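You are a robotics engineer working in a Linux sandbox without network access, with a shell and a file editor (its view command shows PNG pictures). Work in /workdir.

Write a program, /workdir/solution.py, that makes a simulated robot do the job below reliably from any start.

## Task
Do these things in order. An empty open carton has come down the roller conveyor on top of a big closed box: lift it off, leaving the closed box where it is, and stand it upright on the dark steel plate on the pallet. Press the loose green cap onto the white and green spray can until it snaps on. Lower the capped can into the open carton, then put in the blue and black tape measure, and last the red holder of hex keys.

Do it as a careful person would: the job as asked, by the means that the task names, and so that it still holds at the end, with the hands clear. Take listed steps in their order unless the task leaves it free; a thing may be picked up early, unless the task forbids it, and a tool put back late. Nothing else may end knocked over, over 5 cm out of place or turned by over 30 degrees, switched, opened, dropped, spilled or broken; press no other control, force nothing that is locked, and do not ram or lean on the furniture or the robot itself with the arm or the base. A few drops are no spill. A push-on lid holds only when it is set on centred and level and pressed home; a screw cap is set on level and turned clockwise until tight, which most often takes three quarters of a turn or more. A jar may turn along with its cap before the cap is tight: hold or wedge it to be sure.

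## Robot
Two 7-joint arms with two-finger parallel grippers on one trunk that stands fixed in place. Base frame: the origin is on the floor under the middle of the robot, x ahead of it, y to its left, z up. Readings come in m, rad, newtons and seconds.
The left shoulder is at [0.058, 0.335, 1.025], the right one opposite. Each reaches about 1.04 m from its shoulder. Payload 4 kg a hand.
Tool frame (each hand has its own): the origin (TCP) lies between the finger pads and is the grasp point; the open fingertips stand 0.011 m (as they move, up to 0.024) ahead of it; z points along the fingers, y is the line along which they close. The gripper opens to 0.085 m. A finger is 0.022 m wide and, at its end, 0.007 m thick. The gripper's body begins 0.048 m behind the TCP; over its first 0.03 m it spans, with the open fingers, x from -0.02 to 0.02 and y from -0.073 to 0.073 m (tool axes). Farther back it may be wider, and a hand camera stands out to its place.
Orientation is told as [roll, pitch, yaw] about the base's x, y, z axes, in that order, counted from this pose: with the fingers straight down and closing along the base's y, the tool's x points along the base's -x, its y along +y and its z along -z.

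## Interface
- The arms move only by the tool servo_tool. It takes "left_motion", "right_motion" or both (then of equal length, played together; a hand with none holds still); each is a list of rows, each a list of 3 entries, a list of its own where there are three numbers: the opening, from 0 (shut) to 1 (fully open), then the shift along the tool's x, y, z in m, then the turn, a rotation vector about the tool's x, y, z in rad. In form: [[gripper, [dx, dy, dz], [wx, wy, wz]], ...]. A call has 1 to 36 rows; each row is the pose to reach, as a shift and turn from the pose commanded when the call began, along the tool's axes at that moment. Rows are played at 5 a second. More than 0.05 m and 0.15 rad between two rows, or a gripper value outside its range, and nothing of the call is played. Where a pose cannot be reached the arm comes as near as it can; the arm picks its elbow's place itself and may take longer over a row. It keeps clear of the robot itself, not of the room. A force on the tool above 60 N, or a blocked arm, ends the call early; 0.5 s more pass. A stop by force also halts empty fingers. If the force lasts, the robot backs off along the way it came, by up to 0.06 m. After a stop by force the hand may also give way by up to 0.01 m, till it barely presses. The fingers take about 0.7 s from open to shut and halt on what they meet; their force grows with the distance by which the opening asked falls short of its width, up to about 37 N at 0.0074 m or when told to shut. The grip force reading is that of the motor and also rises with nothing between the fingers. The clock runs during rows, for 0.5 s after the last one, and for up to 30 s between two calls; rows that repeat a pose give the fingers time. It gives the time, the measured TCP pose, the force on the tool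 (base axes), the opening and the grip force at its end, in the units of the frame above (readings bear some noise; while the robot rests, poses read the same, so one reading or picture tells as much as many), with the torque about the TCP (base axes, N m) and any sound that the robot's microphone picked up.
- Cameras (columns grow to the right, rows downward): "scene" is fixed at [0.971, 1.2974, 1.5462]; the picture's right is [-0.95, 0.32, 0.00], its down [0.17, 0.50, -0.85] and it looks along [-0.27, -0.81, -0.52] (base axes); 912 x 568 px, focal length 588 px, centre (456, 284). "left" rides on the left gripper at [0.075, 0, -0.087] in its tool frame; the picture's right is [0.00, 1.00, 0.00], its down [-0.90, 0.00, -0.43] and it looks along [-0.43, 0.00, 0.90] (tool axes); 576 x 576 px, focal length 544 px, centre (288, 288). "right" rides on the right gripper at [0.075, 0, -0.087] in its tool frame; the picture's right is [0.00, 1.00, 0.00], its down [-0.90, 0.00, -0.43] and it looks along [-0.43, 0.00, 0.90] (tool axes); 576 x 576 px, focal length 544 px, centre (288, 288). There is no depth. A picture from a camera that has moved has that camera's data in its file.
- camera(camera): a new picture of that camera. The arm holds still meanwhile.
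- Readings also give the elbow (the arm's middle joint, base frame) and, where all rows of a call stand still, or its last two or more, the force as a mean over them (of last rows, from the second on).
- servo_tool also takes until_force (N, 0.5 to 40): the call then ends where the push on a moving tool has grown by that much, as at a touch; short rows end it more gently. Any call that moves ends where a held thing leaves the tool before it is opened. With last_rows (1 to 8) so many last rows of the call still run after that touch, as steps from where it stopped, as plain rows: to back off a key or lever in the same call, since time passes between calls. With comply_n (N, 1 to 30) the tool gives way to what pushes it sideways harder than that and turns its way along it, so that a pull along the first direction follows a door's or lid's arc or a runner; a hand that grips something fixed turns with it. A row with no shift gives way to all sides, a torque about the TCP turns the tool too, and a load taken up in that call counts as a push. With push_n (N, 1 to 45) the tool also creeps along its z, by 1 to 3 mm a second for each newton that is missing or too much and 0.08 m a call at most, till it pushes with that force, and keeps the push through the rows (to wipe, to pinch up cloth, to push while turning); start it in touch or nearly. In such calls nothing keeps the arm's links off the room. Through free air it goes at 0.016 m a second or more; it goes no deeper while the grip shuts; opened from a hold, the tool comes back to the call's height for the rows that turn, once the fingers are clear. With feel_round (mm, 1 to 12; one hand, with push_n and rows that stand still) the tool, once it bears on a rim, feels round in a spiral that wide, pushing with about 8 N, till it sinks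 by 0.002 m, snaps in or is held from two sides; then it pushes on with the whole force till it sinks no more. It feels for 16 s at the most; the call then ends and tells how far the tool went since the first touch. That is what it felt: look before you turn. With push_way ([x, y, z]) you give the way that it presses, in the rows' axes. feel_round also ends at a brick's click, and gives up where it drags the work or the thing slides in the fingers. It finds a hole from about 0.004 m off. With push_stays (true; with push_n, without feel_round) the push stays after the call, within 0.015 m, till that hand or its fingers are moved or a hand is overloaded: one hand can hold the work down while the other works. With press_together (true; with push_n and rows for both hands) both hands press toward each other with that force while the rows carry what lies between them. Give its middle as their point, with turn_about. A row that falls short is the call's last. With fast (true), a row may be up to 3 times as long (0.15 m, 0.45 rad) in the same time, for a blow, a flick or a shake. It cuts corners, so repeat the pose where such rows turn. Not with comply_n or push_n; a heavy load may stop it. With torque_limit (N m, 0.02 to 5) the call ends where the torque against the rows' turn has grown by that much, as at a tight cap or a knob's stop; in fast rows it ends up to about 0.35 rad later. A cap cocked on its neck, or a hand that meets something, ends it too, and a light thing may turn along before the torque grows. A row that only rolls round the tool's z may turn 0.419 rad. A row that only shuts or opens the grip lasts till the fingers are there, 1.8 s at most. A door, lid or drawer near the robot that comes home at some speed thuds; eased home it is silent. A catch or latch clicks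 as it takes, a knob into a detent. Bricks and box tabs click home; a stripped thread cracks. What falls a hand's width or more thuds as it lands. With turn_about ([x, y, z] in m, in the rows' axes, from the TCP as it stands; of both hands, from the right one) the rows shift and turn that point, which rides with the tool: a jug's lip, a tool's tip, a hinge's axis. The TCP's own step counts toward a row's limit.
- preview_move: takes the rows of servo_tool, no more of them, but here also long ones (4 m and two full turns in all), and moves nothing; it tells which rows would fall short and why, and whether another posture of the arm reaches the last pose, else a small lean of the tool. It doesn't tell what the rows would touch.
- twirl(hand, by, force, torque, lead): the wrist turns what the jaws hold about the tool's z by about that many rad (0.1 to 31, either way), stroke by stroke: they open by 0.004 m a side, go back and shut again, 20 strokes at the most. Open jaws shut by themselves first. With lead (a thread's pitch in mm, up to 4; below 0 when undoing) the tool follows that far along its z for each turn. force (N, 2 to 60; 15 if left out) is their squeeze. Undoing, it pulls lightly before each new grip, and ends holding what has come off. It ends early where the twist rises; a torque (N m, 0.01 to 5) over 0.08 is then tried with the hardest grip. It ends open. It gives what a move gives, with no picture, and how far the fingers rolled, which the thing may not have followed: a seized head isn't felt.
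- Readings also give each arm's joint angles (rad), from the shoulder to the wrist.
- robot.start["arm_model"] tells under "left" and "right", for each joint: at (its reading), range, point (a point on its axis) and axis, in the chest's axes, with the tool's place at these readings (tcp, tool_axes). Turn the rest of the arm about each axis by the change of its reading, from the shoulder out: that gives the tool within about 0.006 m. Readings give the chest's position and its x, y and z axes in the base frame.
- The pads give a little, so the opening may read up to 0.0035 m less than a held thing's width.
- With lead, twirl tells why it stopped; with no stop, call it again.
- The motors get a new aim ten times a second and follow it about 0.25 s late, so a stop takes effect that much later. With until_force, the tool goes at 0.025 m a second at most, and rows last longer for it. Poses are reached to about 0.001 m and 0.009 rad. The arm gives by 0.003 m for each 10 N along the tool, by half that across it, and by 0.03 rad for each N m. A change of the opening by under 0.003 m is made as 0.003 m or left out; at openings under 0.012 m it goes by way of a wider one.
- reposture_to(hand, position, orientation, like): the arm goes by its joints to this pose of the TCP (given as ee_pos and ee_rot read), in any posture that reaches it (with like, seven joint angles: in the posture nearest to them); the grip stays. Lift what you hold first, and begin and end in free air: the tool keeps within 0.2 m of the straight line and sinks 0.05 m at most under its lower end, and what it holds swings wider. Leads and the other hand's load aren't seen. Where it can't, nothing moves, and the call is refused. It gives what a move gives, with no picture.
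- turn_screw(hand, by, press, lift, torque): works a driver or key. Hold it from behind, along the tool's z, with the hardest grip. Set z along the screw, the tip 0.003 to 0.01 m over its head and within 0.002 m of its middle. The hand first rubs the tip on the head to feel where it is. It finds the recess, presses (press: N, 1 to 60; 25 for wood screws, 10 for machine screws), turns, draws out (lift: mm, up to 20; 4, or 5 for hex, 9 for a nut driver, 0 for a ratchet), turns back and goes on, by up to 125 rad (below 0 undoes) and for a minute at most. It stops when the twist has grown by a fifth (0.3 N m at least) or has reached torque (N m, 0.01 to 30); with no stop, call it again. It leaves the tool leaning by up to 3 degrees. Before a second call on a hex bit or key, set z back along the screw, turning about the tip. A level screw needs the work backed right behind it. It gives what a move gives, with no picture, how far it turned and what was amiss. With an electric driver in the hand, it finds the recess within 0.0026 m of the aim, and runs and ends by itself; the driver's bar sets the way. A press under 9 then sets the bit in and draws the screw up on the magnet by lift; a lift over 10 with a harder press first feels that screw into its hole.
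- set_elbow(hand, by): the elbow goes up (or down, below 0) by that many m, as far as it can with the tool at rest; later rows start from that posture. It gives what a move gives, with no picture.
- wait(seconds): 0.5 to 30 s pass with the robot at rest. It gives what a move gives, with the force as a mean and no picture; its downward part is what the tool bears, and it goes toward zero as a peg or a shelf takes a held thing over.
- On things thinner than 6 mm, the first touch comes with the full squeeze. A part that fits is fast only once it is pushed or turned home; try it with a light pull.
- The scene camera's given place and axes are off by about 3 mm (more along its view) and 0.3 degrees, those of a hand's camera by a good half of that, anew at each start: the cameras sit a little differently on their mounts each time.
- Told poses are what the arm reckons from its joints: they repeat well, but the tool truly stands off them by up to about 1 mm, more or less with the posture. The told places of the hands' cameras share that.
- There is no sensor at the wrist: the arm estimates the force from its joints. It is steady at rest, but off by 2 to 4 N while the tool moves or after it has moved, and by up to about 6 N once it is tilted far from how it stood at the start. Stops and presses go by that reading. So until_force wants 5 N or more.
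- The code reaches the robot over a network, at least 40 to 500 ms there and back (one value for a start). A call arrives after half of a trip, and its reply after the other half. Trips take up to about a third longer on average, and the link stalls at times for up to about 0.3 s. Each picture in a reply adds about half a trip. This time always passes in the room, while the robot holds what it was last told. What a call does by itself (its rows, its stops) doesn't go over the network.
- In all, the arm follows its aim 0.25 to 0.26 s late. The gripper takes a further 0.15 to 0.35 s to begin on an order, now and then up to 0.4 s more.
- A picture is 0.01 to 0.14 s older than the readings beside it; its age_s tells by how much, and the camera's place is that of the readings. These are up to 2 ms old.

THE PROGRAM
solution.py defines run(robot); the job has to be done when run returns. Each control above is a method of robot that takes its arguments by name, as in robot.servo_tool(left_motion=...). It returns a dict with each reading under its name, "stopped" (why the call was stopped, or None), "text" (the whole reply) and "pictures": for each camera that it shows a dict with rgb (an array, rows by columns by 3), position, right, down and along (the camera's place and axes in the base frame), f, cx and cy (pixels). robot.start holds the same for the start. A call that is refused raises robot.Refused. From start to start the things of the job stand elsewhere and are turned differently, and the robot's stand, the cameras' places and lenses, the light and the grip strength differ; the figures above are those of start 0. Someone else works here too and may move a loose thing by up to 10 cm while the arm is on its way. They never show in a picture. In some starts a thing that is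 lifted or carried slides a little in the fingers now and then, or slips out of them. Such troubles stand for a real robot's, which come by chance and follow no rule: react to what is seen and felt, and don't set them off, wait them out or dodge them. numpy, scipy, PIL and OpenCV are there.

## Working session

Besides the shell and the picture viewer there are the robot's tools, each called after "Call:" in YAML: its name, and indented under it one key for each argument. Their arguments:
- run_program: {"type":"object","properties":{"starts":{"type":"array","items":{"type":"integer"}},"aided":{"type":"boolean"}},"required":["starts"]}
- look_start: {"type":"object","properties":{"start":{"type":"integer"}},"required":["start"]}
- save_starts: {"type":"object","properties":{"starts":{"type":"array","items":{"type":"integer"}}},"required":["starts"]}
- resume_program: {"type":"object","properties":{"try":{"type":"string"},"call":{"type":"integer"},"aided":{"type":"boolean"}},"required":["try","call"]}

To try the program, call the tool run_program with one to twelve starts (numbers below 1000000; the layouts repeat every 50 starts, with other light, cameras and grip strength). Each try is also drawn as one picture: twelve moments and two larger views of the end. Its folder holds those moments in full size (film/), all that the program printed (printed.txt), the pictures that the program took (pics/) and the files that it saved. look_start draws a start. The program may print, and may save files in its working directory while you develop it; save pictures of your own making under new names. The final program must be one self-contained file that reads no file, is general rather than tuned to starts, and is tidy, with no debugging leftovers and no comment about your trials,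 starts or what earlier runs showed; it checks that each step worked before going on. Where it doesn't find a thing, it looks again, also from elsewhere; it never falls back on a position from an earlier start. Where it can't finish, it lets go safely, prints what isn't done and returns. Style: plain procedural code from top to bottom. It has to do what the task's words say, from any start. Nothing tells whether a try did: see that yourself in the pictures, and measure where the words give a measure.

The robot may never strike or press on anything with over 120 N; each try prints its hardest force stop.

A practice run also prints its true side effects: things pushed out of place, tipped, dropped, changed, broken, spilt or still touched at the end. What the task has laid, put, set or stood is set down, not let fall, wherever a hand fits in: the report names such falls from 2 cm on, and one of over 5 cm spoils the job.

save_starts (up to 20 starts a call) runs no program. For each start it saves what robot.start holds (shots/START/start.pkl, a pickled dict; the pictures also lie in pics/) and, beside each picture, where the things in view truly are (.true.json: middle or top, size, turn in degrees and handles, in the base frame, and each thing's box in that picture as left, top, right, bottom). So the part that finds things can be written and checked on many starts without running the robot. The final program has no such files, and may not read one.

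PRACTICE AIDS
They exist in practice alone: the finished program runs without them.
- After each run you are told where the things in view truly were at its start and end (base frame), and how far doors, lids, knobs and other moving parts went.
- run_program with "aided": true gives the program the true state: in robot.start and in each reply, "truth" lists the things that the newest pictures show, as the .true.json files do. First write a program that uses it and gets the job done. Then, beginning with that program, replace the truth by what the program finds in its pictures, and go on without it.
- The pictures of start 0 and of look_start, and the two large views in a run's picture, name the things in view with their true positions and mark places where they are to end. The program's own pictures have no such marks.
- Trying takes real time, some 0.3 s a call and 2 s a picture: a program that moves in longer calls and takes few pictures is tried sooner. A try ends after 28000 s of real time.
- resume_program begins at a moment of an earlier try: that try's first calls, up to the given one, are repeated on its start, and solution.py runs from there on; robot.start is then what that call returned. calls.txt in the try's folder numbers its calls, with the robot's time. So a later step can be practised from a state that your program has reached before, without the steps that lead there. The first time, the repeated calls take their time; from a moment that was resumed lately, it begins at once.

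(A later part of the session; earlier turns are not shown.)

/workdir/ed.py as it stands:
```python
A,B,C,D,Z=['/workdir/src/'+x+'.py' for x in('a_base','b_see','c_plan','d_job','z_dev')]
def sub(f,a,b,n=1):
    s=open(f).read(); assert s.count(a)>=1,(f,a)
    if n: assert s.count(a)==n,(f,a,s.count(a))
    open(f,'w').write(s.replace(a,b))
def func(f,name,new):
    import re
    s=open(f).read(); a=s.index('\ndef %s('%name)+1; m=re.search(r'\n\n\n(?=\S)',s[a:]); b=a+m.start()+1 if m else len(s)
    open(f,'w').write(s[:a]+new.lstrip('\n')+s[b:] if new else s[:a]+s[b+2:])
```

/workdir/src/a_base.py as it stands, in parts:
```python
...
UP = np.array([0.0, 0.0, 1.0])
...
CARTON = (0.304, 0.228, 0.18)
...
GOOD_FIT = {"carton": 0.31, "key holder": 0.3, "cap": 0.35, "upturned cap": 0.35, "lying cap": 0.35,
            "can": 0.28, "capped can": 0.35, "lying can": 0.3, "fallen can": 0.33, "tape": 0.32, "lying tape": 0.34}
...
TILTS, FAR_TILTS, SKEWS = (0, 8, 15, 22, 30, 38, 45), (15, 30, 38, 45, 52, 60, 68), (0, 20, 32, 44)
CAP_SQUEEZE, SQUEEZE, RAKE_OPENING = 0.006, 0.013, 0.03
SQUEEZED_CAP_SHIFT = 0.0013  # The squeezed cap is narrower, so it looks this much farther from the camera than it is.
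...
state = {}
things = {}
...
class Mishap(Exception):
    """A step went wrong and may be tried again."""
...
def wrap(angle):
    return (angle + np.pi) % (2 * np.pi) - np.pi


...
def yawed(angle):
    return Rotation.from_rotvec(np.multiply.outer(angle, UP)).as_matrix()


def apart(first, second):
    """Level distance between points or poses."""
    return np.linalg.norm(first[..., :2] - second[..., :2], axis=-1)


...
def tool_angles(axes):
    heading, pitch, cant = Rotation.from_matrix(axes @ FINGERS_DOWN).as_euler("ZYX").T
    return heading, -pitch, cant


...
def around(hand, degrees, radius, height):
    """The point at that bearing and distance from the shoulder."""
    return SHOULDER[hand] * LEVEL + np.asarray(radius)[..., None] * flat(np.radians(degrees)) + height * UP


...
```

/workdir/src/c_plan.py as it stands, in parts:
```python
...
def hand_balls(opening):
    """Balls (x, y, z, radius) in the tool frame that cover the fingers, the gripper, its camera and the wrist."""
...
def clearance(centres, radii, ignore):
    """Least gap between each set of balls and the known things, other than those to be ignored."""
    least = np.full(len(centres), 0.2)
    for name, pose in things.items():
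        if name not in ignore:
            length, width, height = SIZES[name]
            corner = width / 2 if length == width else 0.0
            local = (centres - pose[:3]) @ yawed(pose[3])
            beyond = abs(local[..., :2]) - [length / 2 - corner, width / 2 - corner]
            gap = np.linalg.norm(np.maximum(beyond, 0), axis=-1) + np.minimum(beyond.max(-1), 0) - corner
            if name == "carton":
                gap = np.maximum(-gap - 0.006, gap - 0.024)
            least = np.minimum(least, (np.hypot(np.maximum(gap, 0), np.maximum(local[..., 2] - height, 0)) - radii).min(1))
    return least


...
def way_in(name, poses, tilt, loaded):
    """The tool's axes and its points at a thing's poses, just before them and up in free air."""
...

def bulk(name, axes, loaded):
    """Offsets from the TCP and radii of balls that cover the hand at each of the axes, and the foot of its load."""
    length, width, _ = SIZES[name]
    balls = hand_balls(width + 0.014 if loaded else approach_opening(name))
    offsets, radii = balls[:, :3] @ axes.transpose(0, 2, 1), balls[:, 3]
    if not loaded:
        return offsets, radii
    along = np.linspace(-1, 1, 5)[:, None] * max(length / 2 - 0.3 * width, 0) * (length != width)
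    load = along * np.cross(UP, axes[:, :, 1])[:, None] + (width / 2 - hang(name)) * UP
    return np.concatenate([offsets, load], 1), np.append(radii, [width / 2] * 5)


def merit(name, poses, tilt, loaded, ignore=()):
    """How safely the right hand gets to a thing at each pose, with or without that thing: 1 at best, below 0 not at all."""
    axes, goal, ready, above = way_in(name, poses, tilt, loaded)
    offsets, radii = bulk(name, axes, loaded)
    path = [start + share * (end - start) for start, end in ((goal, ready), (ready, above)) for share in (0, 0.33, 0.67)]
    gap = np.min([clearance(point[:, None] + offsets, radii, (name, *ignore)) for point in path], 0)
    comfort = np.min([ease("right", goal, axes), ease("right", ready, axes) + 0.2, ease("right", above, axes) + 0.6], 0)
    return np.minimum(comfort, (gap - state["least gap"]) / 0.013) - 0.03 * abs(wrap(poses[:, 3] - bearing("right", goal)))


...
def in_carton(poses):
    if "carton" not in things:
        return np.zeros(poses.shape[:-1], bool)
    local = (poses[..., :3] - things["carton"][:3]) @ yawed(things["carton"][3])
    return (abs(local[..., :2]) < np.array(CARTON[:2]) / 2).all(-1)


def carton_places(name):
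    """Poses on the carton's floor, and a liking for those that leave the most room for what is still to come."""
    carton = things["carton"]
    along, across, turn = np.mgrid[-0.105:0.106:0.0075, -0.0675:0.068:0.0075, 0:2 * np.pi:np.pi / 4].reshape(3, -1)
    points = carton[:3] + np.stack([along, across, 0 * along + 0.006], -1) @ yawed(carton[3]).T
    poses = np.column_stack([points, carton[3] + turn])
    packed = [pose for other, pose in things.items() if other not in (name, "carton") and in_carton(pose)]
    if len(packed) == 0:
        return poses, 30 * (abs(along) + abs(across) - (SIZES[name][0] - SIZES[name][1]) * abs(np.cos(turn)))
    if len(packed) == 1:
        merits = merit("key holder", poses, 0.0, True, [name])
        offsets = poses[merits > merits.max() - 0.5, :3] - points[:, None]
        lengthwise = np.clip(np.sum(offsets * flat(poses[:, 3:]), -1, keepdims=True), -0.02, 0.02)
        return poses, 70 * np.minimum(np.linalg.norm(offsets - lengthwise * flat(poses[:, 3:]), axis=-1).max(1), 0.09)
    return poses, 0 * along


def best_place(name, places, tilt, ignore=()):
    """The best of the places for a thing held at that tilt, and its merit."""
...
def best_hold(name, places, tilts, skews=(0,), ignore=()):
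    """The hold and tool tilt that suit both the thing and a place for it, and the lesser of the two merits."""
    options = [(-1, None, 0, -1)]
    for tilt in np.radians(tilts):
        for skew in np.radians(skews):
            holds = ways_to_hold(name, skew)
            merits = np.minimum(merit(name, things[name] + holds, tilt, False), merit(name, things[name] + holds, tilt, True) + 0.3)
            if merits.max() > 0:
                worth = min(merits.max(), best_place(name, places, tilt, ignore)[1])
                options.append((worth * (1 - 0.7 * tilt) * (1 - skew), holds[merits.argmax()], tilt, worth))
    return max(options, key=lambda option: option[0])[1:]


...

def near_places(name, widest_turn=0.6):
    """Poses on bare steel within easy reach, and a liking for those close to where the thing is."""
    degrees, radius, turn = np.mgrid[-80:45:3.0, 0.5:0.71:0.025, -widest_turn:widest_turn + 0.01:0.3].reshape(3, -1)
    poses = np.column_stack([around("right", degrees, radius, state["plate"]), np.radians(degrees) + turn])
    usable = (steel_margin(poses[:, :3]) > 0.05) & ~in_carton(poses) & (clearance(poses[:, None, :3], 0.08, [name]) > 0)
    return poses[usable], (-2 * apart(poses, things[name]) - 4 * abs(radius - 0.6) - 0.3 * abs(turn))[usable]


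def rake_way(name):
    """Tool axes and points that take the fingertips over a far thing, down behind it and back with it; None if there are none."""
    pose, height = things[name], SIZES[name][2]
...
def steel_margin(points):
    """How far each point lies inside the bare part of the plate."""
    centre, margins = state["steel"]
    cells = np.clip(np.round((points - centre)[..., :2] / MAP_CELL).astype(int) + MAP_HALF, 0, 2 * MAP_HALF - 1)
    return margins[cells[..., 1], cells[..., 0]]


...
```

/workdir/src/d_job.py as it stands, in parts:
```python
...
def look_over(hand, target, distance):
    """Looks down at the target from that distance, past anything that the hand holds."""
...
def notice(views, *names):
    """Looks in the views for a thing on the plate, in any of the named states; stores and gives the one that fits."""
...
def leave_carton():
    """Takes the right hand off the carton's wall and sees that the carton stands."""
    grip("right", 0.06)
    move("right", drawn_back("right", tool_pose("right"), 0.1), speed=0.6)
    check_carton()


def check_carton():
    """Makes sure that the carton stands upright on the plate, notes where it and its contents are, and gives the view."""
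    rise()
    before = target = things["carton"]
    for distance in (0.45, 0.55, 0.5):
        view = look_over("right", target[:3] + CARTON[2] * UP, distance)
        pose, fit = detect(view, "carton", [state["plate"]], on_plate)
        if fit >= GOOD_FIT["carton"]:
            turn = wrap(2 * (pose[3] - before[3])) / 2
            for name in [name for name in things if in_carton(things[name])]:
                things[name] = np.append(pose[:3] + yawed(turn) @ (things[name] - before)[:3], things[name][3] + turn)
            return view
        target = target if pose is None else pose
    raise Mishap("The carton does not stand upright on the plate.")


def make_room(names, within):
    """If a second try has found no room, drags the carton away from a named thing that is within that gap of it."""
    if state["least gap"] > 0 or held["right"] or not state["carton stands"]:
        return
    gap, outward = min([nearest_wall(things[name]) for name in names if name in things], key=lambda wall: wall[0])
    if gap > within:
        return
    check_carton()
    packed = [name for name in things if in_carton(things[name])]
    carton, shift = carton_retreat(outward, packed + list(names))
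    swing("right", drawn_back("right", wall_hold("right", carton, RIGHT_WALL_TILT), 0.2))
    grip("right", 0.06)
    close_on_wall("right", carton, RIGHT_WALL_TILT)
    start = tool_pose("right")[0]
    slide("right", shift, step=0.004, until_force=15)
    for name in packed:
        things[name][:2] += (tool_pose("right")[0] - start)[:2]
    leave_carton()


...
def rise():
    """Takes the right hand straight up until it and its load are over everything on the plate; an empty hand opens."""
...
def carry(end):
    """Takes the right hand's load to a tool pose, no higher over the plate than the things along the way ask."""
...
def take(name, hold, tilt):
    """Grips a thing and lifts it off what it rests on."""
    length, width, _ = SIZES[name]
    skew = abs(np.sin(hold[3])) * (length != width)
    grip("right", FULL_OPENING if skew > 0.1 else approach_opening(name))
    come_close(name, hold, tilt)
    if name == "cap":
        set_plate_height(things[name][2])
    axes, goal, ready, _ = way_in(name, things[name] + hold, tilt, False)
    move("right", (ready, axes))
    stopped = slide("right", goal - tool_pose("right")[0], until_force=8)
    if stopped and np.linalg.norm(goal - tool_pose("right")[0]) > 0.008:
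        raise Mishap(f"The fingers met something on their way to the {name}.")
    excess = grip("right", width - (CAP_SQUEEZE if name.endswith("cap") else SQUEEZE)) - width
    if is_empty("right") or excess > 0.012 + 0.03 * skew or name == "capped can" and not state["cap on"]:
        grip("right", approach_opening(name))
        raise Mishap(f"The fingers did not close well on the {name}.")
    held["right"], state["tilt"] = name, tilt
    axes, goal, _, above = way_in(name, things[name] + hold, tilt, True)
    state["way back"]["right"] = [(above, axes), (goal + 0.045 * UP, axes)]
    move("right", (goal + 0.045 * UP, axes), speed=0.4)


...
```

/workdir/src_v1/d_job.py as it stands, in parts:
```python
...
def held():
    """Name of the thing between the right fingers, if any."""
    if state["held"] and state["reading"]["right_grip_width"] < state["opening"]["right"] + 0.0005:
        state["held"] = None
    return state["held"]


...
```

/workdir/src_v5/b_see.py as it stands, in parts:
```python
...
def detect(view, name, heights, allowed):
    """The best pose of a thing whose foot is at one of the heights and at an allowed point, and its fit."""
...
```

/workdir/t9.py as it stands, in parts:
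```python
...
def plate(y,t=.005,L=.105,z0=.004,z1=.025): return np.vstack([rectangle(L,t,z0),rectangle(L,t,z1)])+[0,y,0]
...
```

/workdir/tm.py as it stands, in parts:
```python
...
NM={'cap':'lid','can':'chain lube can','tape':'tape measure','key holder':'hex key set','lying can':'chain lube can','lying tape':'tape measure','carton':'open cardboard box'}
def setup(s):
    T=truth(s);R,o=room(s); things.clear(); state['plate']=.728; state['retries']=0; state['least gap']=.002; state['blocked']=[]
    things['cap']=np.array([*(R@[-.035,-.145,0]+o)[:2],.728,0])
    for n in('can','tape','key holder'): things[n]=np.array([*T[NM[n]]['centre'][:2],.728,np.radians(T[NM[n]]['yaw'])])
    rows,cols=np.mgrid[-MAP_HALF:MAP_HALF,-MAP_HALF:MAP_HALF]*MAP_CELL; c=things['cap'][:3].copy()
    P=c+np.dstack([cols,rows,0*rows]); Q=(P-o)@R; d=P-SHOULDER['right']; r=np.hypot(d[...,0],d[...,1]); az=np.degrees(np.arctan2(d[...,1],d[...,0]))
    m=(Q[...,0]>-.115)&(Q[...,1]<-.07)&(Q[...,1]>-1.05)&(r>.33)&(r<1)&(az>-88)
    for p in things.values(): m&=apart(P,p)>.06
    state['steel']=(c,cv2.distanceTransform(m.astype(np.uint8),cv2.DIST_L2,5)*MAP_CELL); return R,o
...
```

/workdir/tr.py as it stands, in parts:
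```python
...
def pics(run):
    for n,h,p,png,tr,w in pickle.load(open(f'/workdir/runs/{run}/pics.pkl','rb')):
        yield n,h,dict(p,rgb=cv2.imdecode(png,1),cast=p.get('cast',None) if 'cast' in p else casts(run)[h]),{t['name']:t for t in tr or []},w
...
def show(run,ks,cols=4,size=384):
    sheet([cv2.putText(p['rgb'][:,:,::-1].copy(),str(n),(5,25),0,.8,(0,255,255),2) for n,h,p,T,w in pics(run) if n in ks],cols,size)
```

View /workdir/runs/045_start104/film.png

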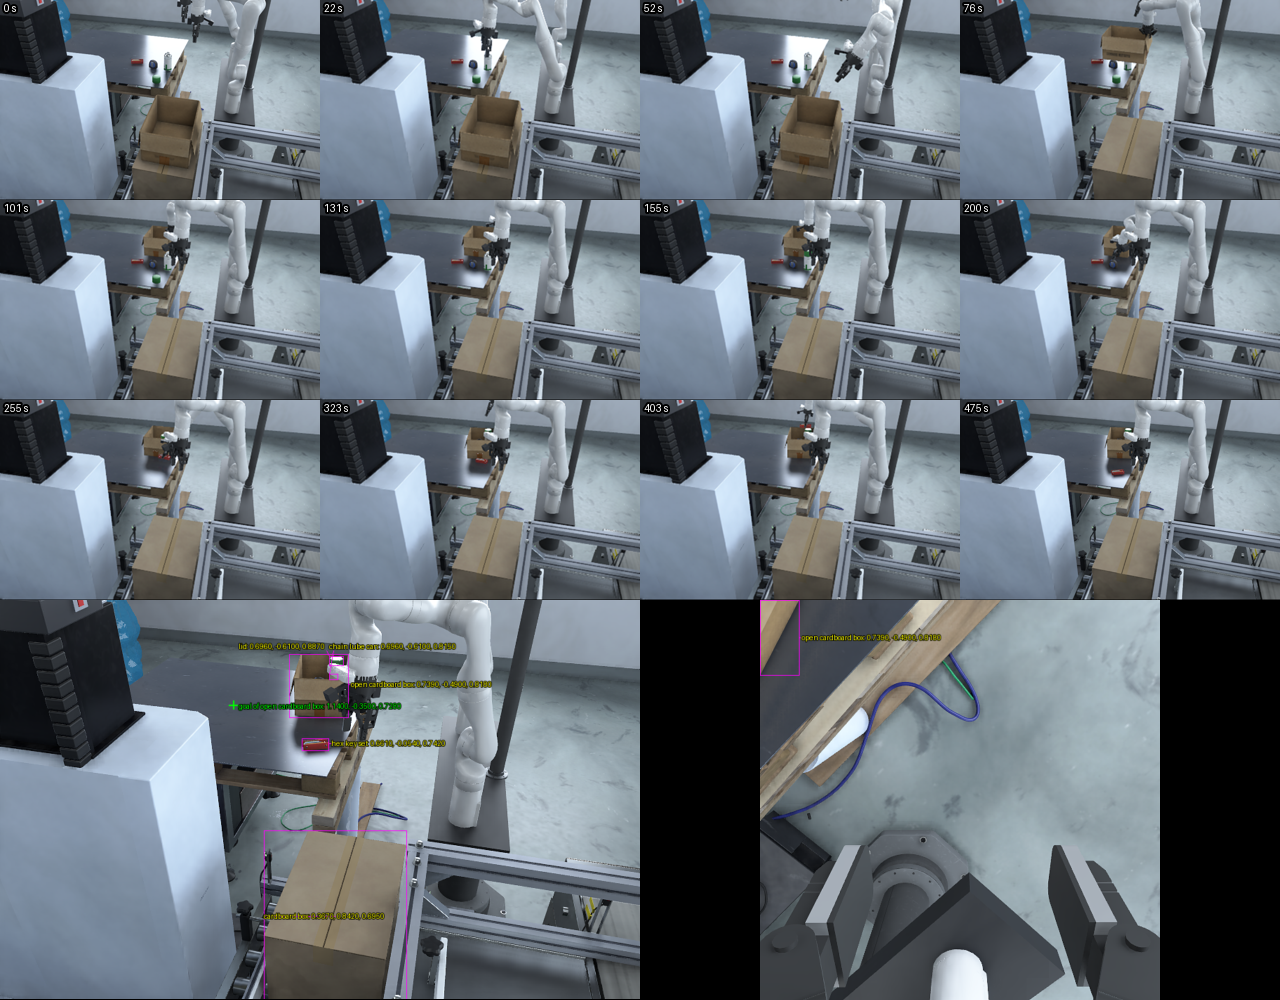

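```bash
cd /workdir && sed -e 's/  */ /g' runs/045_start104/log.txt | awk '$1>=384 && $1<=440' | cut -c1-150 | sed -e 's/servo //' | head -50; python3 - <<'E'
from tr import *
for n,h,p,T,w in pics('045_start104'):
    if n>105 and n<215 and 'open cardboard box' in T: t=T['open cardboard box']; print(n,t['centre'],t['yaw'],end=' | ')
E
```

```text
 384.6 #193 r 1 [ 0.618 -0.074 0.992] w0.0704/0 F [ 0. -0. 2.] q [ 0.4 0.4 -0. 1.6 0. 0.6 -0. ] 
 386.3 #194 r 3 [ 0.651 -0.059 0.977] w0.0704/0 F [ 0. -0. 1.] q [ 0.4 0.8 0. 0.9 -0. 1.3 0. ] 
 386.3 #195 PIC right
 386.3 refit key holder 0.54 [ 0.661 -0.054 0.727 0.443] err [-0.5 0.6 -0.7] yaw 0 tilt 0
 388.4 #196 r 4 [ 0.652 -0.06 0.831] w0.0704/0 F [1. 0. 0.] q [ 0.4 0.9 -0. 1.2 0. 0.9 0. ] 
 388.4 #197 PIC right
 388.4 refit key holder 0.54 [ 0.661 -0.055 0.727 0.439] err [ 0.1 0.4 -0.7] yaw 0 tilt 0
 389.9 #198 r 1 [ 0.652 -0.059 0.831] w0.0704/0 F [ 2. -1. -0.] q [ 0.4 0.9 -0. 1.2 0. 0.9 0. ] 
 393.8 #199 r 16 [ 0.66 -0.054 0.756] w0.0704/0 F [-1. 1. 2.] q [0.4 1. 0. 1.2 0. 0.8 0. ] 
 395.5 #200 r 1 [ 0.66 -0.054 0.756] w0.0360/38 F [-1. 1. 2.] q [0.4 1. 0. 1.2 0. 0.8 0. ] 
 397.6 #201 r 3 [ 0.662 -0.055 0.801] w0.0360/38 F [ 2. 1. -4.] q [ 0.4 1. -0. 1.1 0. 0.9 0. ] 
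 402.6 #202 r 20 [ 0.712 -0.565 0.971] w0.0360/38 F [ 0. 1. -3.] q [-0.4 1. -0. 0.6 -0.1 1.5 0.5] 
 405.2 #203 r 36 [ 0.712 -0.565 0.938] w0.0360/38 F [ 0. 1. -2.] q [-0.4 1. -0. 0.7 -0.1 1.4 0.5] stopped in row 9 (right hand): the force on th
 405.2 MISHAP The key holder did not come to rest where it should.
 406.2 #204 r 2 [ 0.712 -0.565 0.972] w0.0360/38 F [ 1. 2. -4.] q [-0.4 1. -0. 0.6 -0.1 1.5 0.5] 
 409.4 #205 repos r 0 [ 0.618 -0.463 1.245] w0.0360/38 F [-0. 1. -2.] q [-0.2 0.3 0.1 0.9 -0. 1.4 0. ] 
 409.4 #206 PIC right
 409.4 detect carton 0.30 [ 0.739 -0.491 0.727 1.728] err [ 0.1 -0.7 -0.7] yaw 0 tilt 0
 411.4 #207 repos r 0 [ 0.55 -0.448 1.339] w0.0360/38 F [ 1. 0. -3.] q [-0.2 0.2 0.1 0.9 -0. 1.5 0. ] 
 411.4 #208 PIC right
 411.4 detect carton 0.24 [ 0.734 -0.491 0.727 1.728] err [-4.9 -0.9 -0.7] yaw -0 tilt 0
 414.0 #209 repos r 0 [ 0.581 -0.456 1.293] w0.0360/38 F [ 1. -0. -2.] q [-0.2 0.2 0.1 0.9 -0. 1.5 0. ] 
 414.0 #210 PIC right
 414.0 detect carton 0.26 [ 0.739 -0.49 0.727 1.729] err [ 0. -0.5 -0.7] yaw 0 tilt 0
 414.0 MISHAP The carton does not stand upright on the plate.
 415.9 #211 repos r 0 [ 0.617 -0.463 1.246] w0.0360/37 F [-1. 1. -2.] q [-0.2 0.3 0. 0.9 -0. 1.4 0. ] 
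 415.9 #212 PIC right
 415.9 detect carton 0.30 [ 0.739 -0.491 0.727 1.73 ] err [-0.1 -0.7 -0.7] yaw 0 tilt 0
 418.2 #213 repos r 0 [ 0.55 -0.447 1.34 ] w0.0360/38 F [-1. 1. -3.] q [-0.2 0.2 0. 0.9 -0. 1.5 0. ] 
 418.2 #214 PIC right
 418.2 detect carton 0.26 [ 0.734 -0.491 0.727 1.733] err [-5.2 -1.1 -0.7] yaw 0 tilt 0
 420.0 #215 repos r 0 [ 0.581 -0.456 1.295] w0.0360/38 F [-1. 2. -2.] q [-0.2 0.2 0. 0.9 -0. 1.5 0. ] 
 420.0 #216 PIC right
 420.0 detect carton 0.26 [ 0.739 -0.491 0.727 1.729] err [ 0.1 -0.6 -0.7] yaw 0 tilt 0
 420.0 MISHAP The carton does not stand upright on the plate.
 422.0 #217 repos r 0 [ 0.617 -0.463 1.246] w0.0360/38 F [-2. 1. -1.] q [-0.2 0.3 0. 0.9 -0. 1.4 0. ] 
 422.0 #218 PIC right
 422.0 detect carton 0.29 [ 0.74 -0.491 0.727 1.729] err [ 0.5 -1.1 -0.7] yaw 0 tilt 0
 424.8 #219 repos r 0 [ 0.551 -0.448 1.339] w0.0360/38 F [-0. 2. -2.] q [-0.2 0.2 0. 0.9 -0. 1.5 0. ] 
 424.8 #220 PIC right
 424.8 detect carton 0.26 [ 0.734 -0.491 0.727 1.731] err [-4.6 -1.4 -0.7] yaw 0 tilt 0
 426.5 #221 repos r 0 [ 0.582 -0.455 1.294] w0.0360/38 F [ 1. -1. -1.] q [-0.2 0.2 0. 0.9 -0. 1.5 0. ] 
 426.5 #222 PIC right
 426.5 detect carton 0.27 [ 0.739 -0.491 0.727 1.729] err [-0.2 -0.7 -0.7] yaw 0 tilt 0
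 426.5 MISHAP The carton does not stand upright on the plate.
 429.0 #223 repos r 0 [ 0.616 -0.463 1.247] w0.0360/38 F [-0. 2. -2.] q [-0.2 0.3 0. 0.9 -0. 1.4 0. ] 
 429.0 #224 PIC right
 429.0 detect carton 0.30 [ 0.739 -0.491 0.727 1.728] err [ 0.1 -0.9 -0.7] yaw 0 tilt 0
 431.0 #225 repos r 0 [ 0.55 -0.448 1.34 ] w0.0360/38 F [ 0. 0. -4.] q [-0.2 0.2 0. 0.9 -0. 1.5 0. ] 
 431.0 #226 PIC right
109 [0.756, -0.519, 0.818] 89.0 | 112 [0.756, -0.519, 0.818] 89.0 | 114 [0.756, -0.519, 0.818] 89.0 | 126 [0.756, -0.519, 0.818] 89.0 | 128 [0.756, -0.519, 0.818] 89.0 | 131 [0.756, -0.519, 0.818] 89.0 | 133 [0.756, -0.519, 0.818] 89.0 | 137 [0.756, -0.519, 0.818] 89.0 | 139 [0.756, -0.519, 0.818] 89.0 | 141 [0.756, -0.519, 0.818] 89.0 | 143 [0.756, -0.519, 0.818] 89.0 | 145 [0.756, -0.519, 0.818] 89.0 | 157 [0.736, -0.477, 0.818] 99.0 | 159 [0.736, -0.477, 0.818] 99.0 | 162 [0.736, -0.477, 0.818] 99.0 | 164 [0.738, -0.485, 0.818] 99.0 | 170 [0.739, -0.49, 0.818] 99.0 | 172 [0.739, -0.49, 0.818] 99.0 | 174 [0.739, -0.49, 0.818] 99.0 | 176 [0.739, -0.49, 0.818] 99.0 | 178 [0.739, -0.49, 0.818] 99.0 | 190 [0.739, -0.49, 0.818] 99.0 | 192 [0.739, -0.49, 0.818] 99.0 | 195 [0.739, -0.49, 0.818] 99.0 | 197 [0.739, -0.49, 0.818] 99.0 | 206 [0.739, -0.49, 0.818] 99.0 | 208 [0.739, -0.49, 0.818] 99.0 | 210 [0.739, -0.49, 0.818] 99.0 | 212 [0.739, -0.49, 0.818] 99.0 | 214 [0.739, -0.49, 0.818] 99.0 | 
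```

```bash
cd /workdir && python3 - <<'E'
from tr import *
show('045_start104',[109,145,157,162,164,170,206,208])
for n,h,p,T,w in pics('045_start104'):
    if n in (109,137,157,164,170,206): print(n,{k:(T[k]['centre'],T[k]['yaw']) for k in('chain lube can','tape measure') if k in T})
E
```

```text
109 {'chain lube can': ([0.695, -0.452, 0.815], -28.0), 'tape measure': ([0.774, -0.543, 0.767], -1.0)}
137 {'chain lube can': ([0.695, -0.452, 0.815], -28.0), 'tape measure': ([0.774, -0.543, 0.767], -1.0)}
157 {'chain lube can': ([0.693, -0.599, 0.815], -22.0), 'tape measure': ([0.776, -0.606, 0.767], 9.0)}
164 {'chain lube can': ([0.695, -0.605, 0.815], -22.0), 'tape measure': ([0.777, -0.61, 0.767], 9.0)}
170 {'chain lube can': ([0.696, -0.61, 0.815], -22.0), 'tape measure': ([0.778, -0.615, 0.767], 9.0)}
206 {'chain lube can': ([0.696, -0.61, 0.815], -22.0), 'tape measure': ([0.778, -0.615, 0.767], 9.0)}
```

View /workdir/v/m.png

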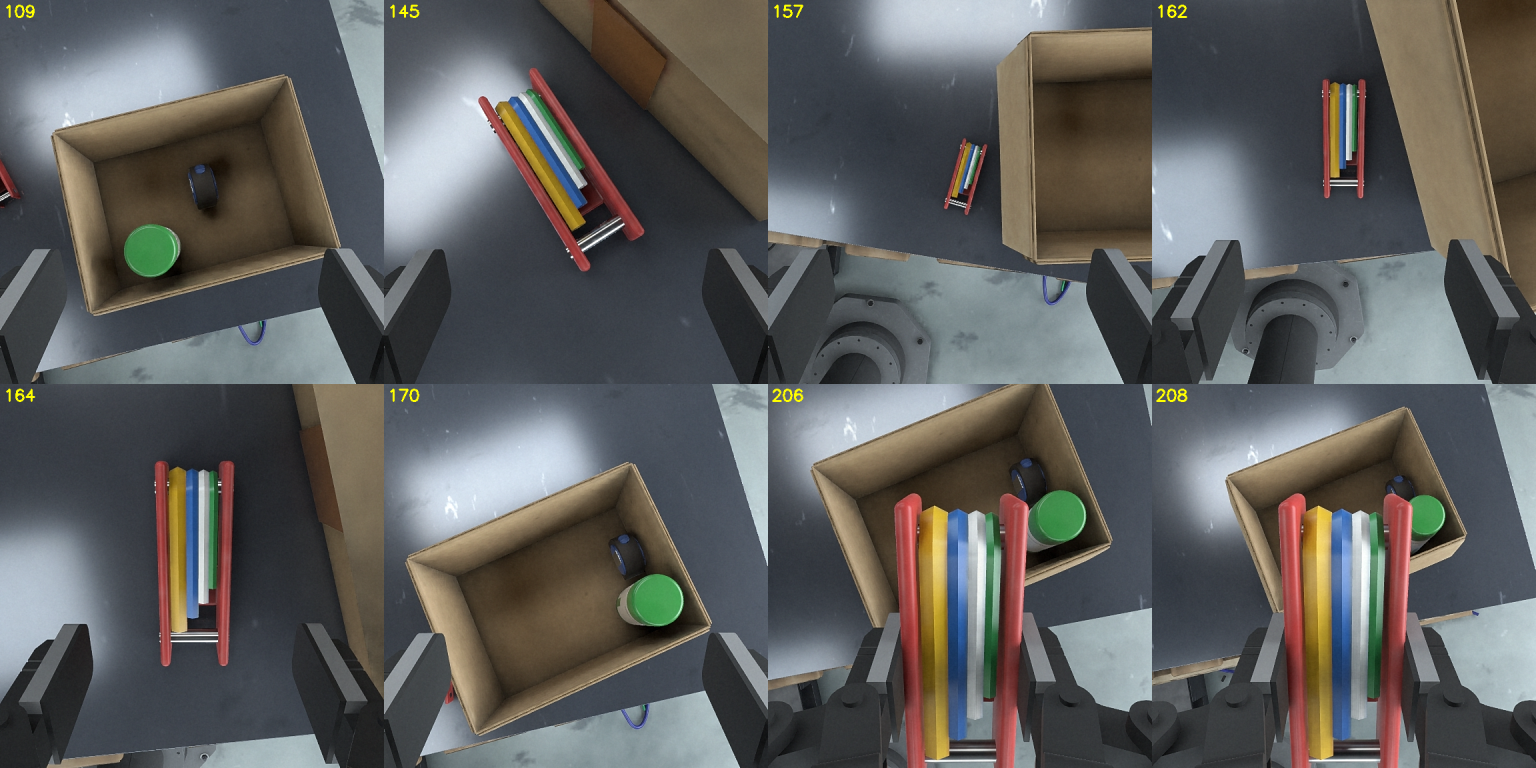

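```bash
cd /workdir && cat > t31.py <<'E'
exec(open('tm.py').read().split("TT=[")[0]); exec(open('src/d_job.py').read())
setup(4); things.clear(); things['carton']=np.array([.756,-.519,.728,np.radians(89)]); things['key holder']=np.array([.735,-.3,.727,-.178])
hold=np.array([-.018,.003,0,-.559]); tilt=np.radians(38); name='key holder'
axes,goal,ready,above=way_in(name,things[name]+hold,tilt,True)
cur=[(goal+.045*UP,axes)]
def tool_pose(h): return cur[0]
def move(h,*w,speed=1):
    state['reading']={}
    for p,a in [cur[0],*w]:
        B=hand_balls(.036); c=p+B[:,:3]@a.T; g=[clearance(c[None,i:i+1],B[i,3],[name])[0] for i in range(len(B))]; i=np.argmin(g)
        print(np.round(p,3),np.round(np.degrees(tool_angles(a))),'gap %.3f'%g[i],B[i],np.round(c[i],3))
held.update(right=name,left=None); state['tilt']=tilt
pose,w=best_place(name,near_places(name),tilt); print(pose,w)
a,g,r,ab=way_in(name,pose,tilt,True); carry((r,a))
E
python3 t31.py
```

```text
[ 0.6783 -0.2588  0.728  -0.1778] 0.991
[ 0.717 -0.297  0.801] [-42.  38.   0.] gap 0.014 [0.005 0.022 0.012 0.007] [ 0.711 -0.321  0.795]
[ 0.717 -0.297  0.974] [-42.  38.   0.] gap 0.053 [-0.005  0.022  0.012  0.007] [ 0.705 -0.316  0.961]
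[ 0.71  -0.29   0.974] [-37.  38.   0.] gap 0.055 [-0.005  0.022  0.012  0.007] [ 0.7   -0.31   0.961]
[ 0.704 -0.284  0.974] [-31.  38.   0.] gap 0.058 [-0.005  0.022  0.012  0.007] [ 0.695 -0.305  0.961]
[ 0.698 -0.278  0.974] [-26.  38.   0.] gap 0.061 [-0.005  0.022  0.012  0.007] [ 0.691 -0.299  0.961]
[ 0.691 -0.271  0.974] [-21.  38.   0.] gap 0.065 [-0.005  0.022  0.012  0.007] [ 0.687 -0.293  0.961]
[ 0.685 -0.265  0.974] [-16.  38.   0.] gap 0.069 [-0.005  0.022  0.012  0.007] [ 0.682 -0.287  0.961]
[ 0.678 -0.259  0.974] [-10.  38.  -0.] gap 0.074 [-0.005  0.022  0.012  0.007] [ 0.678 -0.281  0.961]
[ 0.678 -0.259  0.802] [-10.  38.  -0.] gap 0.025 [ 0.      0.0454 -0.067   0.021 ] [ 0.63  -0.296  0.855]
```

```bash
cd /workdir && sed -e 's/  */ /g' runs/045_start108/log.txt | awk '$1>=160 && $1<=250' | grep -v PIC | cut -c1-140 | sed -e 's/servo //' | head -60; python3 - <<'E'
from tr import *
for n,h,p,T,w in pics('045_start108'):
    if n>70 and n<125 and 'chain lube can' in T: t=T['chain lube can']; print(n,t['centre'],t['yaw'],t.get('tilt'),end=' | ')
E
```

```text
 161.6 #80 r 36 [ 0.4 -0.373 0.927] w0.0303/0 F [-0. -1. 3.] q [-0.4 0.3 -0.4 2. 0.1 0.9 -0. ] snap stopped in row 19 (right hand): th
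 161.6 plate err -0.9
 161.6 STEP pack capped can lying can
 162.6 #81 r 2 [ 0.399 -0.374 0.977] w0.0303/0 F [ 0. -2. 0.] q [-0.5 0.2 -0.4 1.9 0.1 1.1 0. ] 
 164.3 #82 r 1 [ 0.399 -0.374 0.976] w0.0851/0 F [ 0. -1. 0.] q [-0.5 0.2 -0.4 1.9 0.1 1.1 0. ] 
 164.3 hold capped can [0. 0. 0. 0.] tilt 0 worth 0.81
 166.3 #83 r 1 [ 0.4 -0.374 0.978] w0.0851/0 F [-1. -1. 0.] q [-0.5 0.2 -0.4 1.9 0.1 1.1 0. ] 
 166.3 refit capped can 0.64 [ 0.399 -0.374 0.727 0. ] err [-2.4 0.5 -0.9] yaw 0 tilt 0
 167.6 #85 r 1 [ 0.399 -0.373 0.958] w0.0851/0 F [-0. -1. 3.] q [-0.5 0.2 -0.4 1.9 0.1 1. 0. ] 
 167.6 refit capped can 0.61 [ 0.399 -0.373 0.727 0. ] err [-2.3 0.6 -0.9] yaw 0 tilt 0
 168.9 #87 r 1 [ 0.399 -0.374 0.958] w0.0851/0 F [0. 1. 2.] q [-0.5 0.2 -0.4 2. 0.1 1. 0. ] 
 172.8 #88 r 16 [ 0.398 -0.374 0.882] w0.0851/0 F [ 3. -1. 3.] q [-0.4 0.3 -0.4 2.1 0.2 0.7 -0.1] 
 174.1 #89 r 1 [ 0.398 -0.374 0.882] w0.0648/35 F [ 2. -1. 3.] q [-0.4 0.3 -0.4 2.1 0.2 0.7 -0.1] 
 175.3 #90 r 3 [ 0.399 -0.374 0.929] w0.0633/2 F [-1. -2. 0.] q [-0.4 0.3 -0.4 2. 0.1 0.9 0. ] 
 177.0 #91 wait r 0 [ 0.399 -0.374 0.928] w0.0533/0 F [-0. -2. 0.] q [-0.4 0.3 -0.4 2. 0.1 0.9 0. ] 
 177.0 MISHAP The capped can slipped out of the right hand.
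 177.6 #92 r 2 [ 0.399 -0.374 0.935] w0.0533/0 F [ 1. -2. 1.] q [-0.4 0.2 -0.4 2. 0.1 0.9 0. ] stopped in row 1 (right hand): the held
 179.8 #93 wait r 0 [ 0.399 -0.374 0.935] w0.0533/0 F [ 1. -2. 1.] q [-0.4 0.2 -0.4 2. 0.1 0.9 0. ] 
 181.2 #94 r 4 [ 0.398 -0.373 0.978] w0.0533/0 F [-1. -1. -1.] q [-0.5 0.2 -0.4 1.9 0.1 1.1 0.1] 
 182.7 #95 r 1 [ 0.398 -0.373 0.978] w0.0851/0 F [-1. -1. -1.] q [-0.5 0.2 -0.4 1.9 0.1 1.1 0.1] 
 186.0 #96 repos r 0 [ 0.28 -0.846 1.246] w0.0851/0 F [ 3. -2. -1.] q [-1.1 0.3 0. 1. -0. 1.4 0. ] 
 186.0 detect carton 0.47 [ 0.292 -0.881 0.727 1.204] err [-2.7 1.2 -0.9] yaw -0 tilt 0
 190.2 #98 repos r 0 [ 0.522 -0.387 1.147] w0.0851/0 F [-0. -4. 2.] q [-0.1 0.3 -0. 1.1 0. 1.6 0. ] 
 190.2 detect capped can 0.55 [ 0.402 -0.366 0.727 0. ] err [-3.5 1.6 -0.9] yaw 0 tilt 0
 190.2 detect lying can 0.26 [ 0.262 -0.352 0.727 1.568] err [-143.2 16.3 -0.9] yaw -10 tilt 0
 192.8 #100 repos r 0 [ 0.466 -0.372 1.135] w0.0851/0 F [ 0. -3. 2.] q [-0.1 0.2 -0. 1.4 0. 1.5 0. ] 
 192.8 detect capped can 0.59 [ 0.402 -0.366 0.727 0. ] err [-3.2 1.5 -0.9] yaw 0 tilt 0
 192.8 detect lying can 0.18 [ 0.374 -0.315 0.727 0.936] err [-30.7 53.1 -0.9] yaw -46 tilt 0
 192.8 hold capped can [0. 0. 0. 0.] tilt 0 worth 0.81
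 196.4 #102 r 4 [ 0.402 -0.367 0.977] w0.0851/0 F [ 1. -2. 2.] q [-0.1 0.2 -0. 1.9 0. 1.1 0.1] 
 196.4 refit capped can 0.64 [ 0.402 -0.367 0.727 0. ] err [-2.7 0.8 -0.9] yaw 0 tilt 0
 197.7 #104 r 1 [ 0.402 -0.368 0.958] w0.0851/0 F [ 0. -0. 2.] q [-0.1 0.2 -0. 2. 0. 1. 0.1] 
 197.7 refit capped can 0.62 [ 0.402 -0.367 0.727 0. ] err [-2.8 0.8 -0.9] yaw 0 tilt 0
 199.1 #106 r 1 [ 0.402 -0.366 0.958] w0.0851/0 F [-0. -1. 2.] q [-0.1 0.2 -0. 2. 0. 1. 0.1] 
 203.0 #107 r 16 [ 0.402 -0.367 0.883] w0.0851/0 F [ 1. -0. 3.] q [-0.1 0.3 -0. 2.1 0. 0.7 0.1] 
 204.5 #108 r 1 [ 0.402 -0.368 0.883] w0.0651/35 F [ 1. -1. 4.] q [-0.1 0.3 -0. 2.1 0. 0.7 0.1] 
 205.7 #109 r 3 [ 0.402 -0.367 0.928] w0.0651/35 F [ 0. -1. -3.] q [-0.1 0.2 -0. 2. 0. 0.9 0.1] 
 207.4 #110 r 20 [ 0.419 -0.468 0.963] w0.0533/0 F [-2. 0. 2.] q [-0.3 0.3 0.1 1.8 -0. 1. 0.1] stopped in row 6 (right hand): the held
 209.1 #111 wait r 0 [ 0.419 -0.468 0.963] w0.0533/0 F [-0. -0. 2.] q [-0.3 0.3 0.1 1.8 -0. 1. 0.1] thud, thud 
 209.1 MISHAP The capped can slipped out of the right hand.
 210.0 #112 r 1 [ 0.42 -0.468 0.978] w0.0533/0 F [ 0. -2. 2.] q [-0.3 0.3 0.1 1.8 -0. 1.1 0.1] 
 211.4 #113 r 1 [ 0.42 -0.468 0.978] w0.0851/0 F [ 0. -2. 2.] q [-0.3 0.3 0.1 1.8 -0. 1.1 0.1] 
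 214.7 #114 repos r 0 [ 0.278 -0.847 1.246] w0.0851/0 F [-0. -1. 2.] q [-1.2 0.3 -0. 1. 0. 1.4 0. ] 
 214.7 detect carton 0.47 [ 0.295 -0.882 0.727 1.205] err [-0.4 0.4 -0.9] yaw 0 tilt 0
 218.5 #116 repos r 0 [ 0.518 -0.503 1.153] w0.0851/0 F [-0. -4. 2.] q [-0.4 0.4 -0. 1.1 0. 1.6 0. ] 
 220.7 #118 repos r 0 [ 0.406 -0.628 1.153] w0.0851/0 F [ 2. -1. 2.] q [-0.7 0.3 0. 1.2 -0. 1.6 0. ] 
 223.6 #120 repos r 0 [ 0.543 -0.334 1.158] w0.0851/0 F [ 1. -2. 1.] q [-0. 0.3 -0. 1.2 0. 1.5 0. ] 
 228.3 #122 repos r 0 [ 0.141 -0.812 1.158] w0.0851/0 F [ 1. -2. -1.] q [-1.4 0.3 -0. 1.1 0. 1.6 0. ] 
 234.1 #124 repos r 0 [ 0.595 -0.084 1.163] w0.0851/0 F [ 1. -2. 0.] q [ 0.4 0.3 -0. 1.3 0. 1.1 -0. ] 
 236.6 #126 repos r 0 [ 0.648 -0.388 1.164] w0.0851/0 F [ 1. -0. 2.] q [-0.1 0.3 0. 1.2 -0. 1.1 0. ] 
 239.2 #128 repos r 0 [ 0.536 -0.67 1.167] w0.0851/0 F [2. 0. 1.] q [-0.6 0.4 0. 1.1 -0. 1.3 0. ] 
 241.6 #130 repos r 0 [ 0.292 -0.837 1.167] w0.0851/0 F [ 0. 0. -0.] q [-1.1 0.3 0. 1.1 -0. 1.3 0. ] 
 246.5 #132 repos r 0 [ 0.775 -0.074 1.142] w0.0851/0 F [ 2. -3. 1.] q [ 0.3 0.6 -0. 0.9 0. 0.9 0. ] 
 249.5 #134 repos r 0 [ 0.819 -0.401 1.143] w0.0851/0 F [ 1. -0. 1.] q [-0.1 0.6 0. 0.9 -0. 0.9 0. ] 
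75 [0.401, -0.374, 0.809] -83.0 0 | 77 [0.401, -0.374, 0.809] -83.0 0 | 84 [0.401, -0.374, 0.809] -83.0 0 | 86 [0.401, -0.374, 0.809] -83.0 0 | 97 [0.405, -0.368, 0.809] -80.0 0 | 99 [0.405, -0.368, 0.809] -80.0 0 | 101 [0.405, -0.368, 0.809] -80.0 0 | 103 [0.405, -0.368, 0.809] -80.0 0 | 105 [0.405, -0.368, 0.809] -80.0 0 | 115 [0.19, -0.228, 0.033] -33.0 90 | 117 [0.19, -0.228, 0.033] -33.0 90 | 119 [0.19, -0.228, 0.033] -33.0 90 | 121 [0.19, -0.228, 0.033] -33.0 90 | 123 [0.19, -0.228, 0.033] -33.0 90 | 
```

```bash
cd /workdir && for f in $(grep -l "capped can slipped" runs/0[234]*/log.txt); do echo "== $f"; grep -B4 "MISHAP The capped can slipped" $f | grep -E "servo" | sed -e 's/  */ /g' -e 's/q \[[^]]*\]//' | cut -c1-110 | grep -v "w0.066" ; grep -E "Not done|All done" ${f%log.txt}printed.txt | cut -c1-30; done
```

```text
== runs/024_start44/log.txt
 168.7 #77 servo r 1 [ 0.64 -0.527 0.958] w0.0848/0 F [ 2. 2. -1.]  
 172.5 #78 servo r 15 [ 0.641 -0.528 0.883] w0.0848/0 F [3. 0. 0.]  
 174.5 #79 servo r 1 [ 0.641 -0.527 0.884] w0.0651/28 F [2. 2. 1.]  
 176.6 #80 servo r 3 [ 0.64 -0.529 0.929] w0.0000/22 F [ 2. 0. -1.]  stopped in row 3 (right hand): the held t
All done.
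== runs/028_start32/log.txt
 217.6 #95 servo r 1 [ 0.635 -0.194 0.884] w0.0656/25 F [ 0. -0. 1.]  
 219.0 #96 servo r 3 [ 0.635 -0.194 0.928] w0.0656/25 F [ 1. 1. -3.]  
 221.1 #97 servo r 6 [ 0.634 -0.195 1.099] w0.0032/2 F [-1. 1. 0.]  pop, thud, thud stopped in row 6 (right ha
Not done: packing the can, pac
== runs/028_start39/log.txt
 175.4 #76 servo r 15 [ 0.686 -0.327 0.884] w0.0851/0 F [-3. -1. 2.]  
 177.6 #77 servo r 1 [ 0.686 -0.327 0.884] w0.0652/20 F [-3. -1. 2.]  
 179.2 #78 servo r 3 [ 0.687 -0.328 0.928] w0.0543/0 F [-2. -2. 2.]  stopped in row 3 (right hand): the held t
 209.4 #93 servo r 16 [ 0.68 -0.338 0.882] w0.0851/0 F [-1. -1. 2.]  
 211.6 #94 servo r 1 [ 0.68 -0.338 0.883] w0.0652/20 F [-1. -1. 1.]  
 213.4 #95 servo r 3 [ 0.681 -0.338 0.929] w0.0467/2 F [-1. -2. 1.]  stopped in row 3 (right hand): the held t
 247.6 #111 servo r 1 [ 0.682 -0.336 0.883] w0.0648/20 F [-3. -2. 2.]  
 249.0 #112 servo r 3 [ 0.68 -0.336 0.928] w0.0648/20 F [-1. -0. -2.]  
 250.7 #113 servo r 6 [ 0.676 -0.336 1.024] w0.0000/10 F [-1. -1. 0.]  stopped in row 4 (right hand): the held
Not done: packing the can, pac
== runs/029_start18/log.txt
 166.2 #78 servo r 1 [ 0.433 -0.467 0.883] w0.0653/30 F [-1. -0. -1.]  
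 167.4 #79 servo r 3 [ 0.432 -0.466 0.927] w0.0653/30 F [ 0. 0. -3.]  
 169.6 #80 servo r 15 [ 0.426 -0.537 1.054] w0.0132/2 F [-1. 0. 0.]  thud stopped in row 6 (right hand): the h
Not done: packing the can, pac
== runs/034_start44/log.txt
 202.7 #91 servo r 15 [ 0.64 -0.527 0.884] w0.0848/0 F [ 2. 2. -1.]  
 204.2 #92 servo r 1 [ 0.64 -0.527 0.884] w0.0651/28 F [3. 3. 0.]  
 205.8 #93 servo r 3 [ 0.64 -0.528 0.93 ] w0.0537/0 F [2. 1. 1.]  stopped in row 3 (right hand): the held thin
All done.
== runs/039_start75/log.txt
 155.7 #75 servo r 1 [ 0.599 -0.462 0.883] w0.0651/25 F [-1. -0. 0.]  
 156.9 #76 servo r 3 [ 0.599 -0.462 0.928] w0.0651/25 F [-2. 2. -4.]  
 159.0 #77 servo r 16 [ 0.542 -0.568 1.003] w0.0531/0 F [-0. -1. 1.]  stopped in row 7 (right hand): the held 
All done.
== runs/042_start95/log.txt
 221.5 #97 servo r 15 [ 0.499 -0.516 0.883] w0.0853/0 F [ 3. -0. -1.]  
 224.7 #99 servo r 3 [ 0.5 -0.516 0.928] w0.0531/0 F [ 2. -1. -1.]  stopped in row 3 (right hand): the held th
All done.
== runs/045_start108/log.txt
 172.8 #88 servo r 16 [ 0.398 -0.374 0.882] w0.0851/0 F [ 3. -1. 3.]  
 174.1 #89 servo r 1 [ 0.398 -0.374 0.882] w0.0648/35 F [ 2. -1. 3.]  
 175.3 #90 servo r 3 [ 0.399 -0.374 0.929] w0.0633/2 F [-1. -2. 0.]  
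 204.5 #108 servo r 1 [ 0.402 -0.368 0.883] w0.0651/35 F [ 1. -1. 4.]  
 205.7 #109 servo r 3 [ 0.402 -0.367 0.928] w0.0651/35 F [ 0. -1. -3.]  
 207.4 #110 servo r 20 [ 0.419 -0.468 0.963] w0.0533/0 F [-2. 0. 2.]  stopped in row 6 (right hand): the held 
Not done: packing the can, pac
```

```bash
cd /workdir && python3 - <<'E'
from ed import *
sub(C,'gap - 0.024)','gap - 0.032)')
sub(C,'''def bulk(name, axes, loaded):
    """Offsets from the TCP and radii of balls that cover the hand at each of the axes, and the foot of its load."""''',
'''def bulk(name, axes, loaded, overhang=0.0):
    """Offsets from the TCP and radii of balls that cover the hand at each of the axes, and the foot of its load."""''')
sub(C,'''* (length != width)
    load =''','''* (length != width) + overhang
    load =''')
sub(C,'def merit(name, poses, tilt, loaded, ignore=()):','def merit(name, poses, tilt, loaded, ignore=(), overhang=0.0):')
sub(C,'''    offsets, radii = bulk(name, axes, loaded)
''','''    offsets, radii = bulk(name, axes, loaded, overhang)
''')
sub(C,'''            merits = np.minimum(merit(name, things[name] + holds, tilt, False), merit(name, things[name] + holds, tilt, True) + 0.3)
''','''            lifting = merit(name, things[name] + holds, tilt, True, overhang=np.linalg.norm(holds[0, :3]))
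            merits = np.minimum(merit(name, things[name] + holds, tilt, False), lifting + 0.3)
''')
func(C,'near_places','''
def near_places(name, widest_turn=0.6):
    """Poses on bare steel within easy reach, and a liking for those close to where the thing is and far from others."""
    degrees, radius, turn = np.mgrid[-80:45:3.0, 0.5:0.71:0.025, -widest_turn:widest_turn + 0.01:0.3].reshape(3, -1)
    poses = np.column_stack([around("right", degrees, radius, state["plate"]), np.radians(degrees) + turn])
    gap = clearance(poses[:, None, :3], 0.0, [name])
    usable = (steel_margin(poses[:, :3]) > 0.05) & ~in_carton(poses) & (gap > 0.07)
    liking = 5 * np.minimum(gap, 0.17) - 2 * apart(poses, things[name]) - 4 * abs(radius - 0.6) - 0.3 * abs(turn)
    return poses[usable], liking[usable]
''')
func(D,'check_carton','''
def check_carton():
    """Makes sure that the carton stands upright on the plate, notes where it and its contents are, and gives the view."""
    rise()
    before = target = things["carton"]
    packed = contents()
    for distance in (0.45, 0.55, 0.5):
        view = look_over("right", target[:3] + CARTON[2] * UP, distance)
        pose, fit = detect(view, "carton", [state["plate"]], on_plate)
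        if fit >= GOOD_FIT["carton"] * (0.7 if held["right"] else 1):
            turn = wrap(2 * (pose[3] - before[3])) / 2
            for name in ["carton", *packed]:
                things[name] = np.append(pose[:3] + yawed(turn) @ (things[name] - before)[:3], things[name][3] + turn)
            for name in packed:
                notice([view], name)
            return view
        target = target if pose is None else pose
    raise Mishap("The carton does not stand upright on the plate.")
''')
sub(C,'''def carton_places(name):''','''def contents():
    return [name for name, pose in things.items() if name not in ("carton", held["right"]) and in_carton(pose)]


def carton_places(name):''')
sub(C,'''    packed = [pose for other, pose in things.items() if other not in (name, "carton") and in_carton(pose)]
''','''    packed = [other for other in contents() if other != name]
''')
sub(D,'''    packed = [name for name in things if in_carton(things[name])]
    carton, shift''','''    packed = ["carton", *contents()]
    carton, shift''')
sub(A,'CAP_SQUEEZE, SQUEEZE, RAKE_OPENING = 0.006, 0.013, 0.03','''SQUEEZES, FIRM_SQUEEZE, RAKE_OPENING = {"cap": 0.006, "can": 0.007}, 0.013, 0.03''')
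sub(D,'(CAP_SQUEEZE if name.endswith("cap") else SQUEEZE)','SQUEEZES.get(name.split()[-1], FIRM_SQUEEZE)')
E
sed -i 's/^def setup(s):/held.update(left=None,right=None)\ndef setup(s):/' tm.py; python3 tm.py; python3 tm2.py 40 34 32 4 28 2 0 15 16 17 19 26 | tail -12; grep -n "state\[\"carton stands\"\]\|\"carton stands\"" src/*.py
```

```text
 4 r0.72 h -75|cap t 8 1.0|cap t15 0.9 ( -7 -6)|tap t22 0.9 (  2  2)|FETCH t30 s0 1.0 r0.62 key t 8 0.2 (  7 -4)|
 5 r0.62 h -23|cap t 0 1.0|cap t 0 0.8 ( -8  5)|tap t 8 1.0 (  5 -3)|key t 0 0.5 ( -2 -4)|
15 r0.66 h -77|cap t 8 1.0|cap t 8 0.9 ( -7 -6)|tap t30 1.0 ( -1  4)|FETCH t30 s-44 0.2 r0.62 key t 0 0.9 (  7 -4)|
34 r0.72 h -73|cap t30 0.9|cap t30 0.9 ( -7 -6)|tap t30 1.0 (  8  4)|FETCH t60 s-44 0.5 r0.60 key t38 0.4 ( -2  5)|
43 r0.58 h   1|cap t 0 1.0|cap t 0 0.8 ( -8 -5)|tap t 0 1.0 (  4 -4)|key t30 0.4 (  9  5)|
5.901785135269165
40 fallen can [ 0.84  0.02  0.73 -0.62] The fallen can is out of reach. 0 gap 0.078
34 fallen can [ 0.93 -0.2   0.73 -2.18] The fallen can is out of reach. 0 gap 0.054
34 fallen can [ 0.94 -0.29  0.73 -2.22] The fallen can is out of reach. 0 gap 0.072
0 lying cap [ 0.43 -0.3   0.73 -2.98] The lying cap is out of reach. 0 gap 0.010
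0 fallen can [ 0.37 -0.6   0.73 -1.27] The fallen can is out of reach. 0 gap -0.033
0 fallen can [ 0.42 -0.58  0.73  1.87] The fallen can is out of reach. 0 gap -0.033
17 lying cap [0.58 0.1  0.73 0.9 ] The lying cap is out of reach. 0 gap 0.008
Counter({('upturned cap', 'ok'): 48, ('lying cap', 'ok'): 46, ('fallen can', 'ok'): 43, ('fallen can', 'The fallen can is out of reach.'): 5, ('lying cap', 'The lying cap is out of reach.'): 2})
src/d_job.py:218:    state["carton stands"] = True
src/d_job.py:249:    if state["least gap"] > 0 or held["right"] or not state["carton stands"]:
src/d_job.py:561:    state.update({"robot": robot, "reading": robot.start, "carton stands": False, "cap on": False, "way back": {}, "blocked": [],
```

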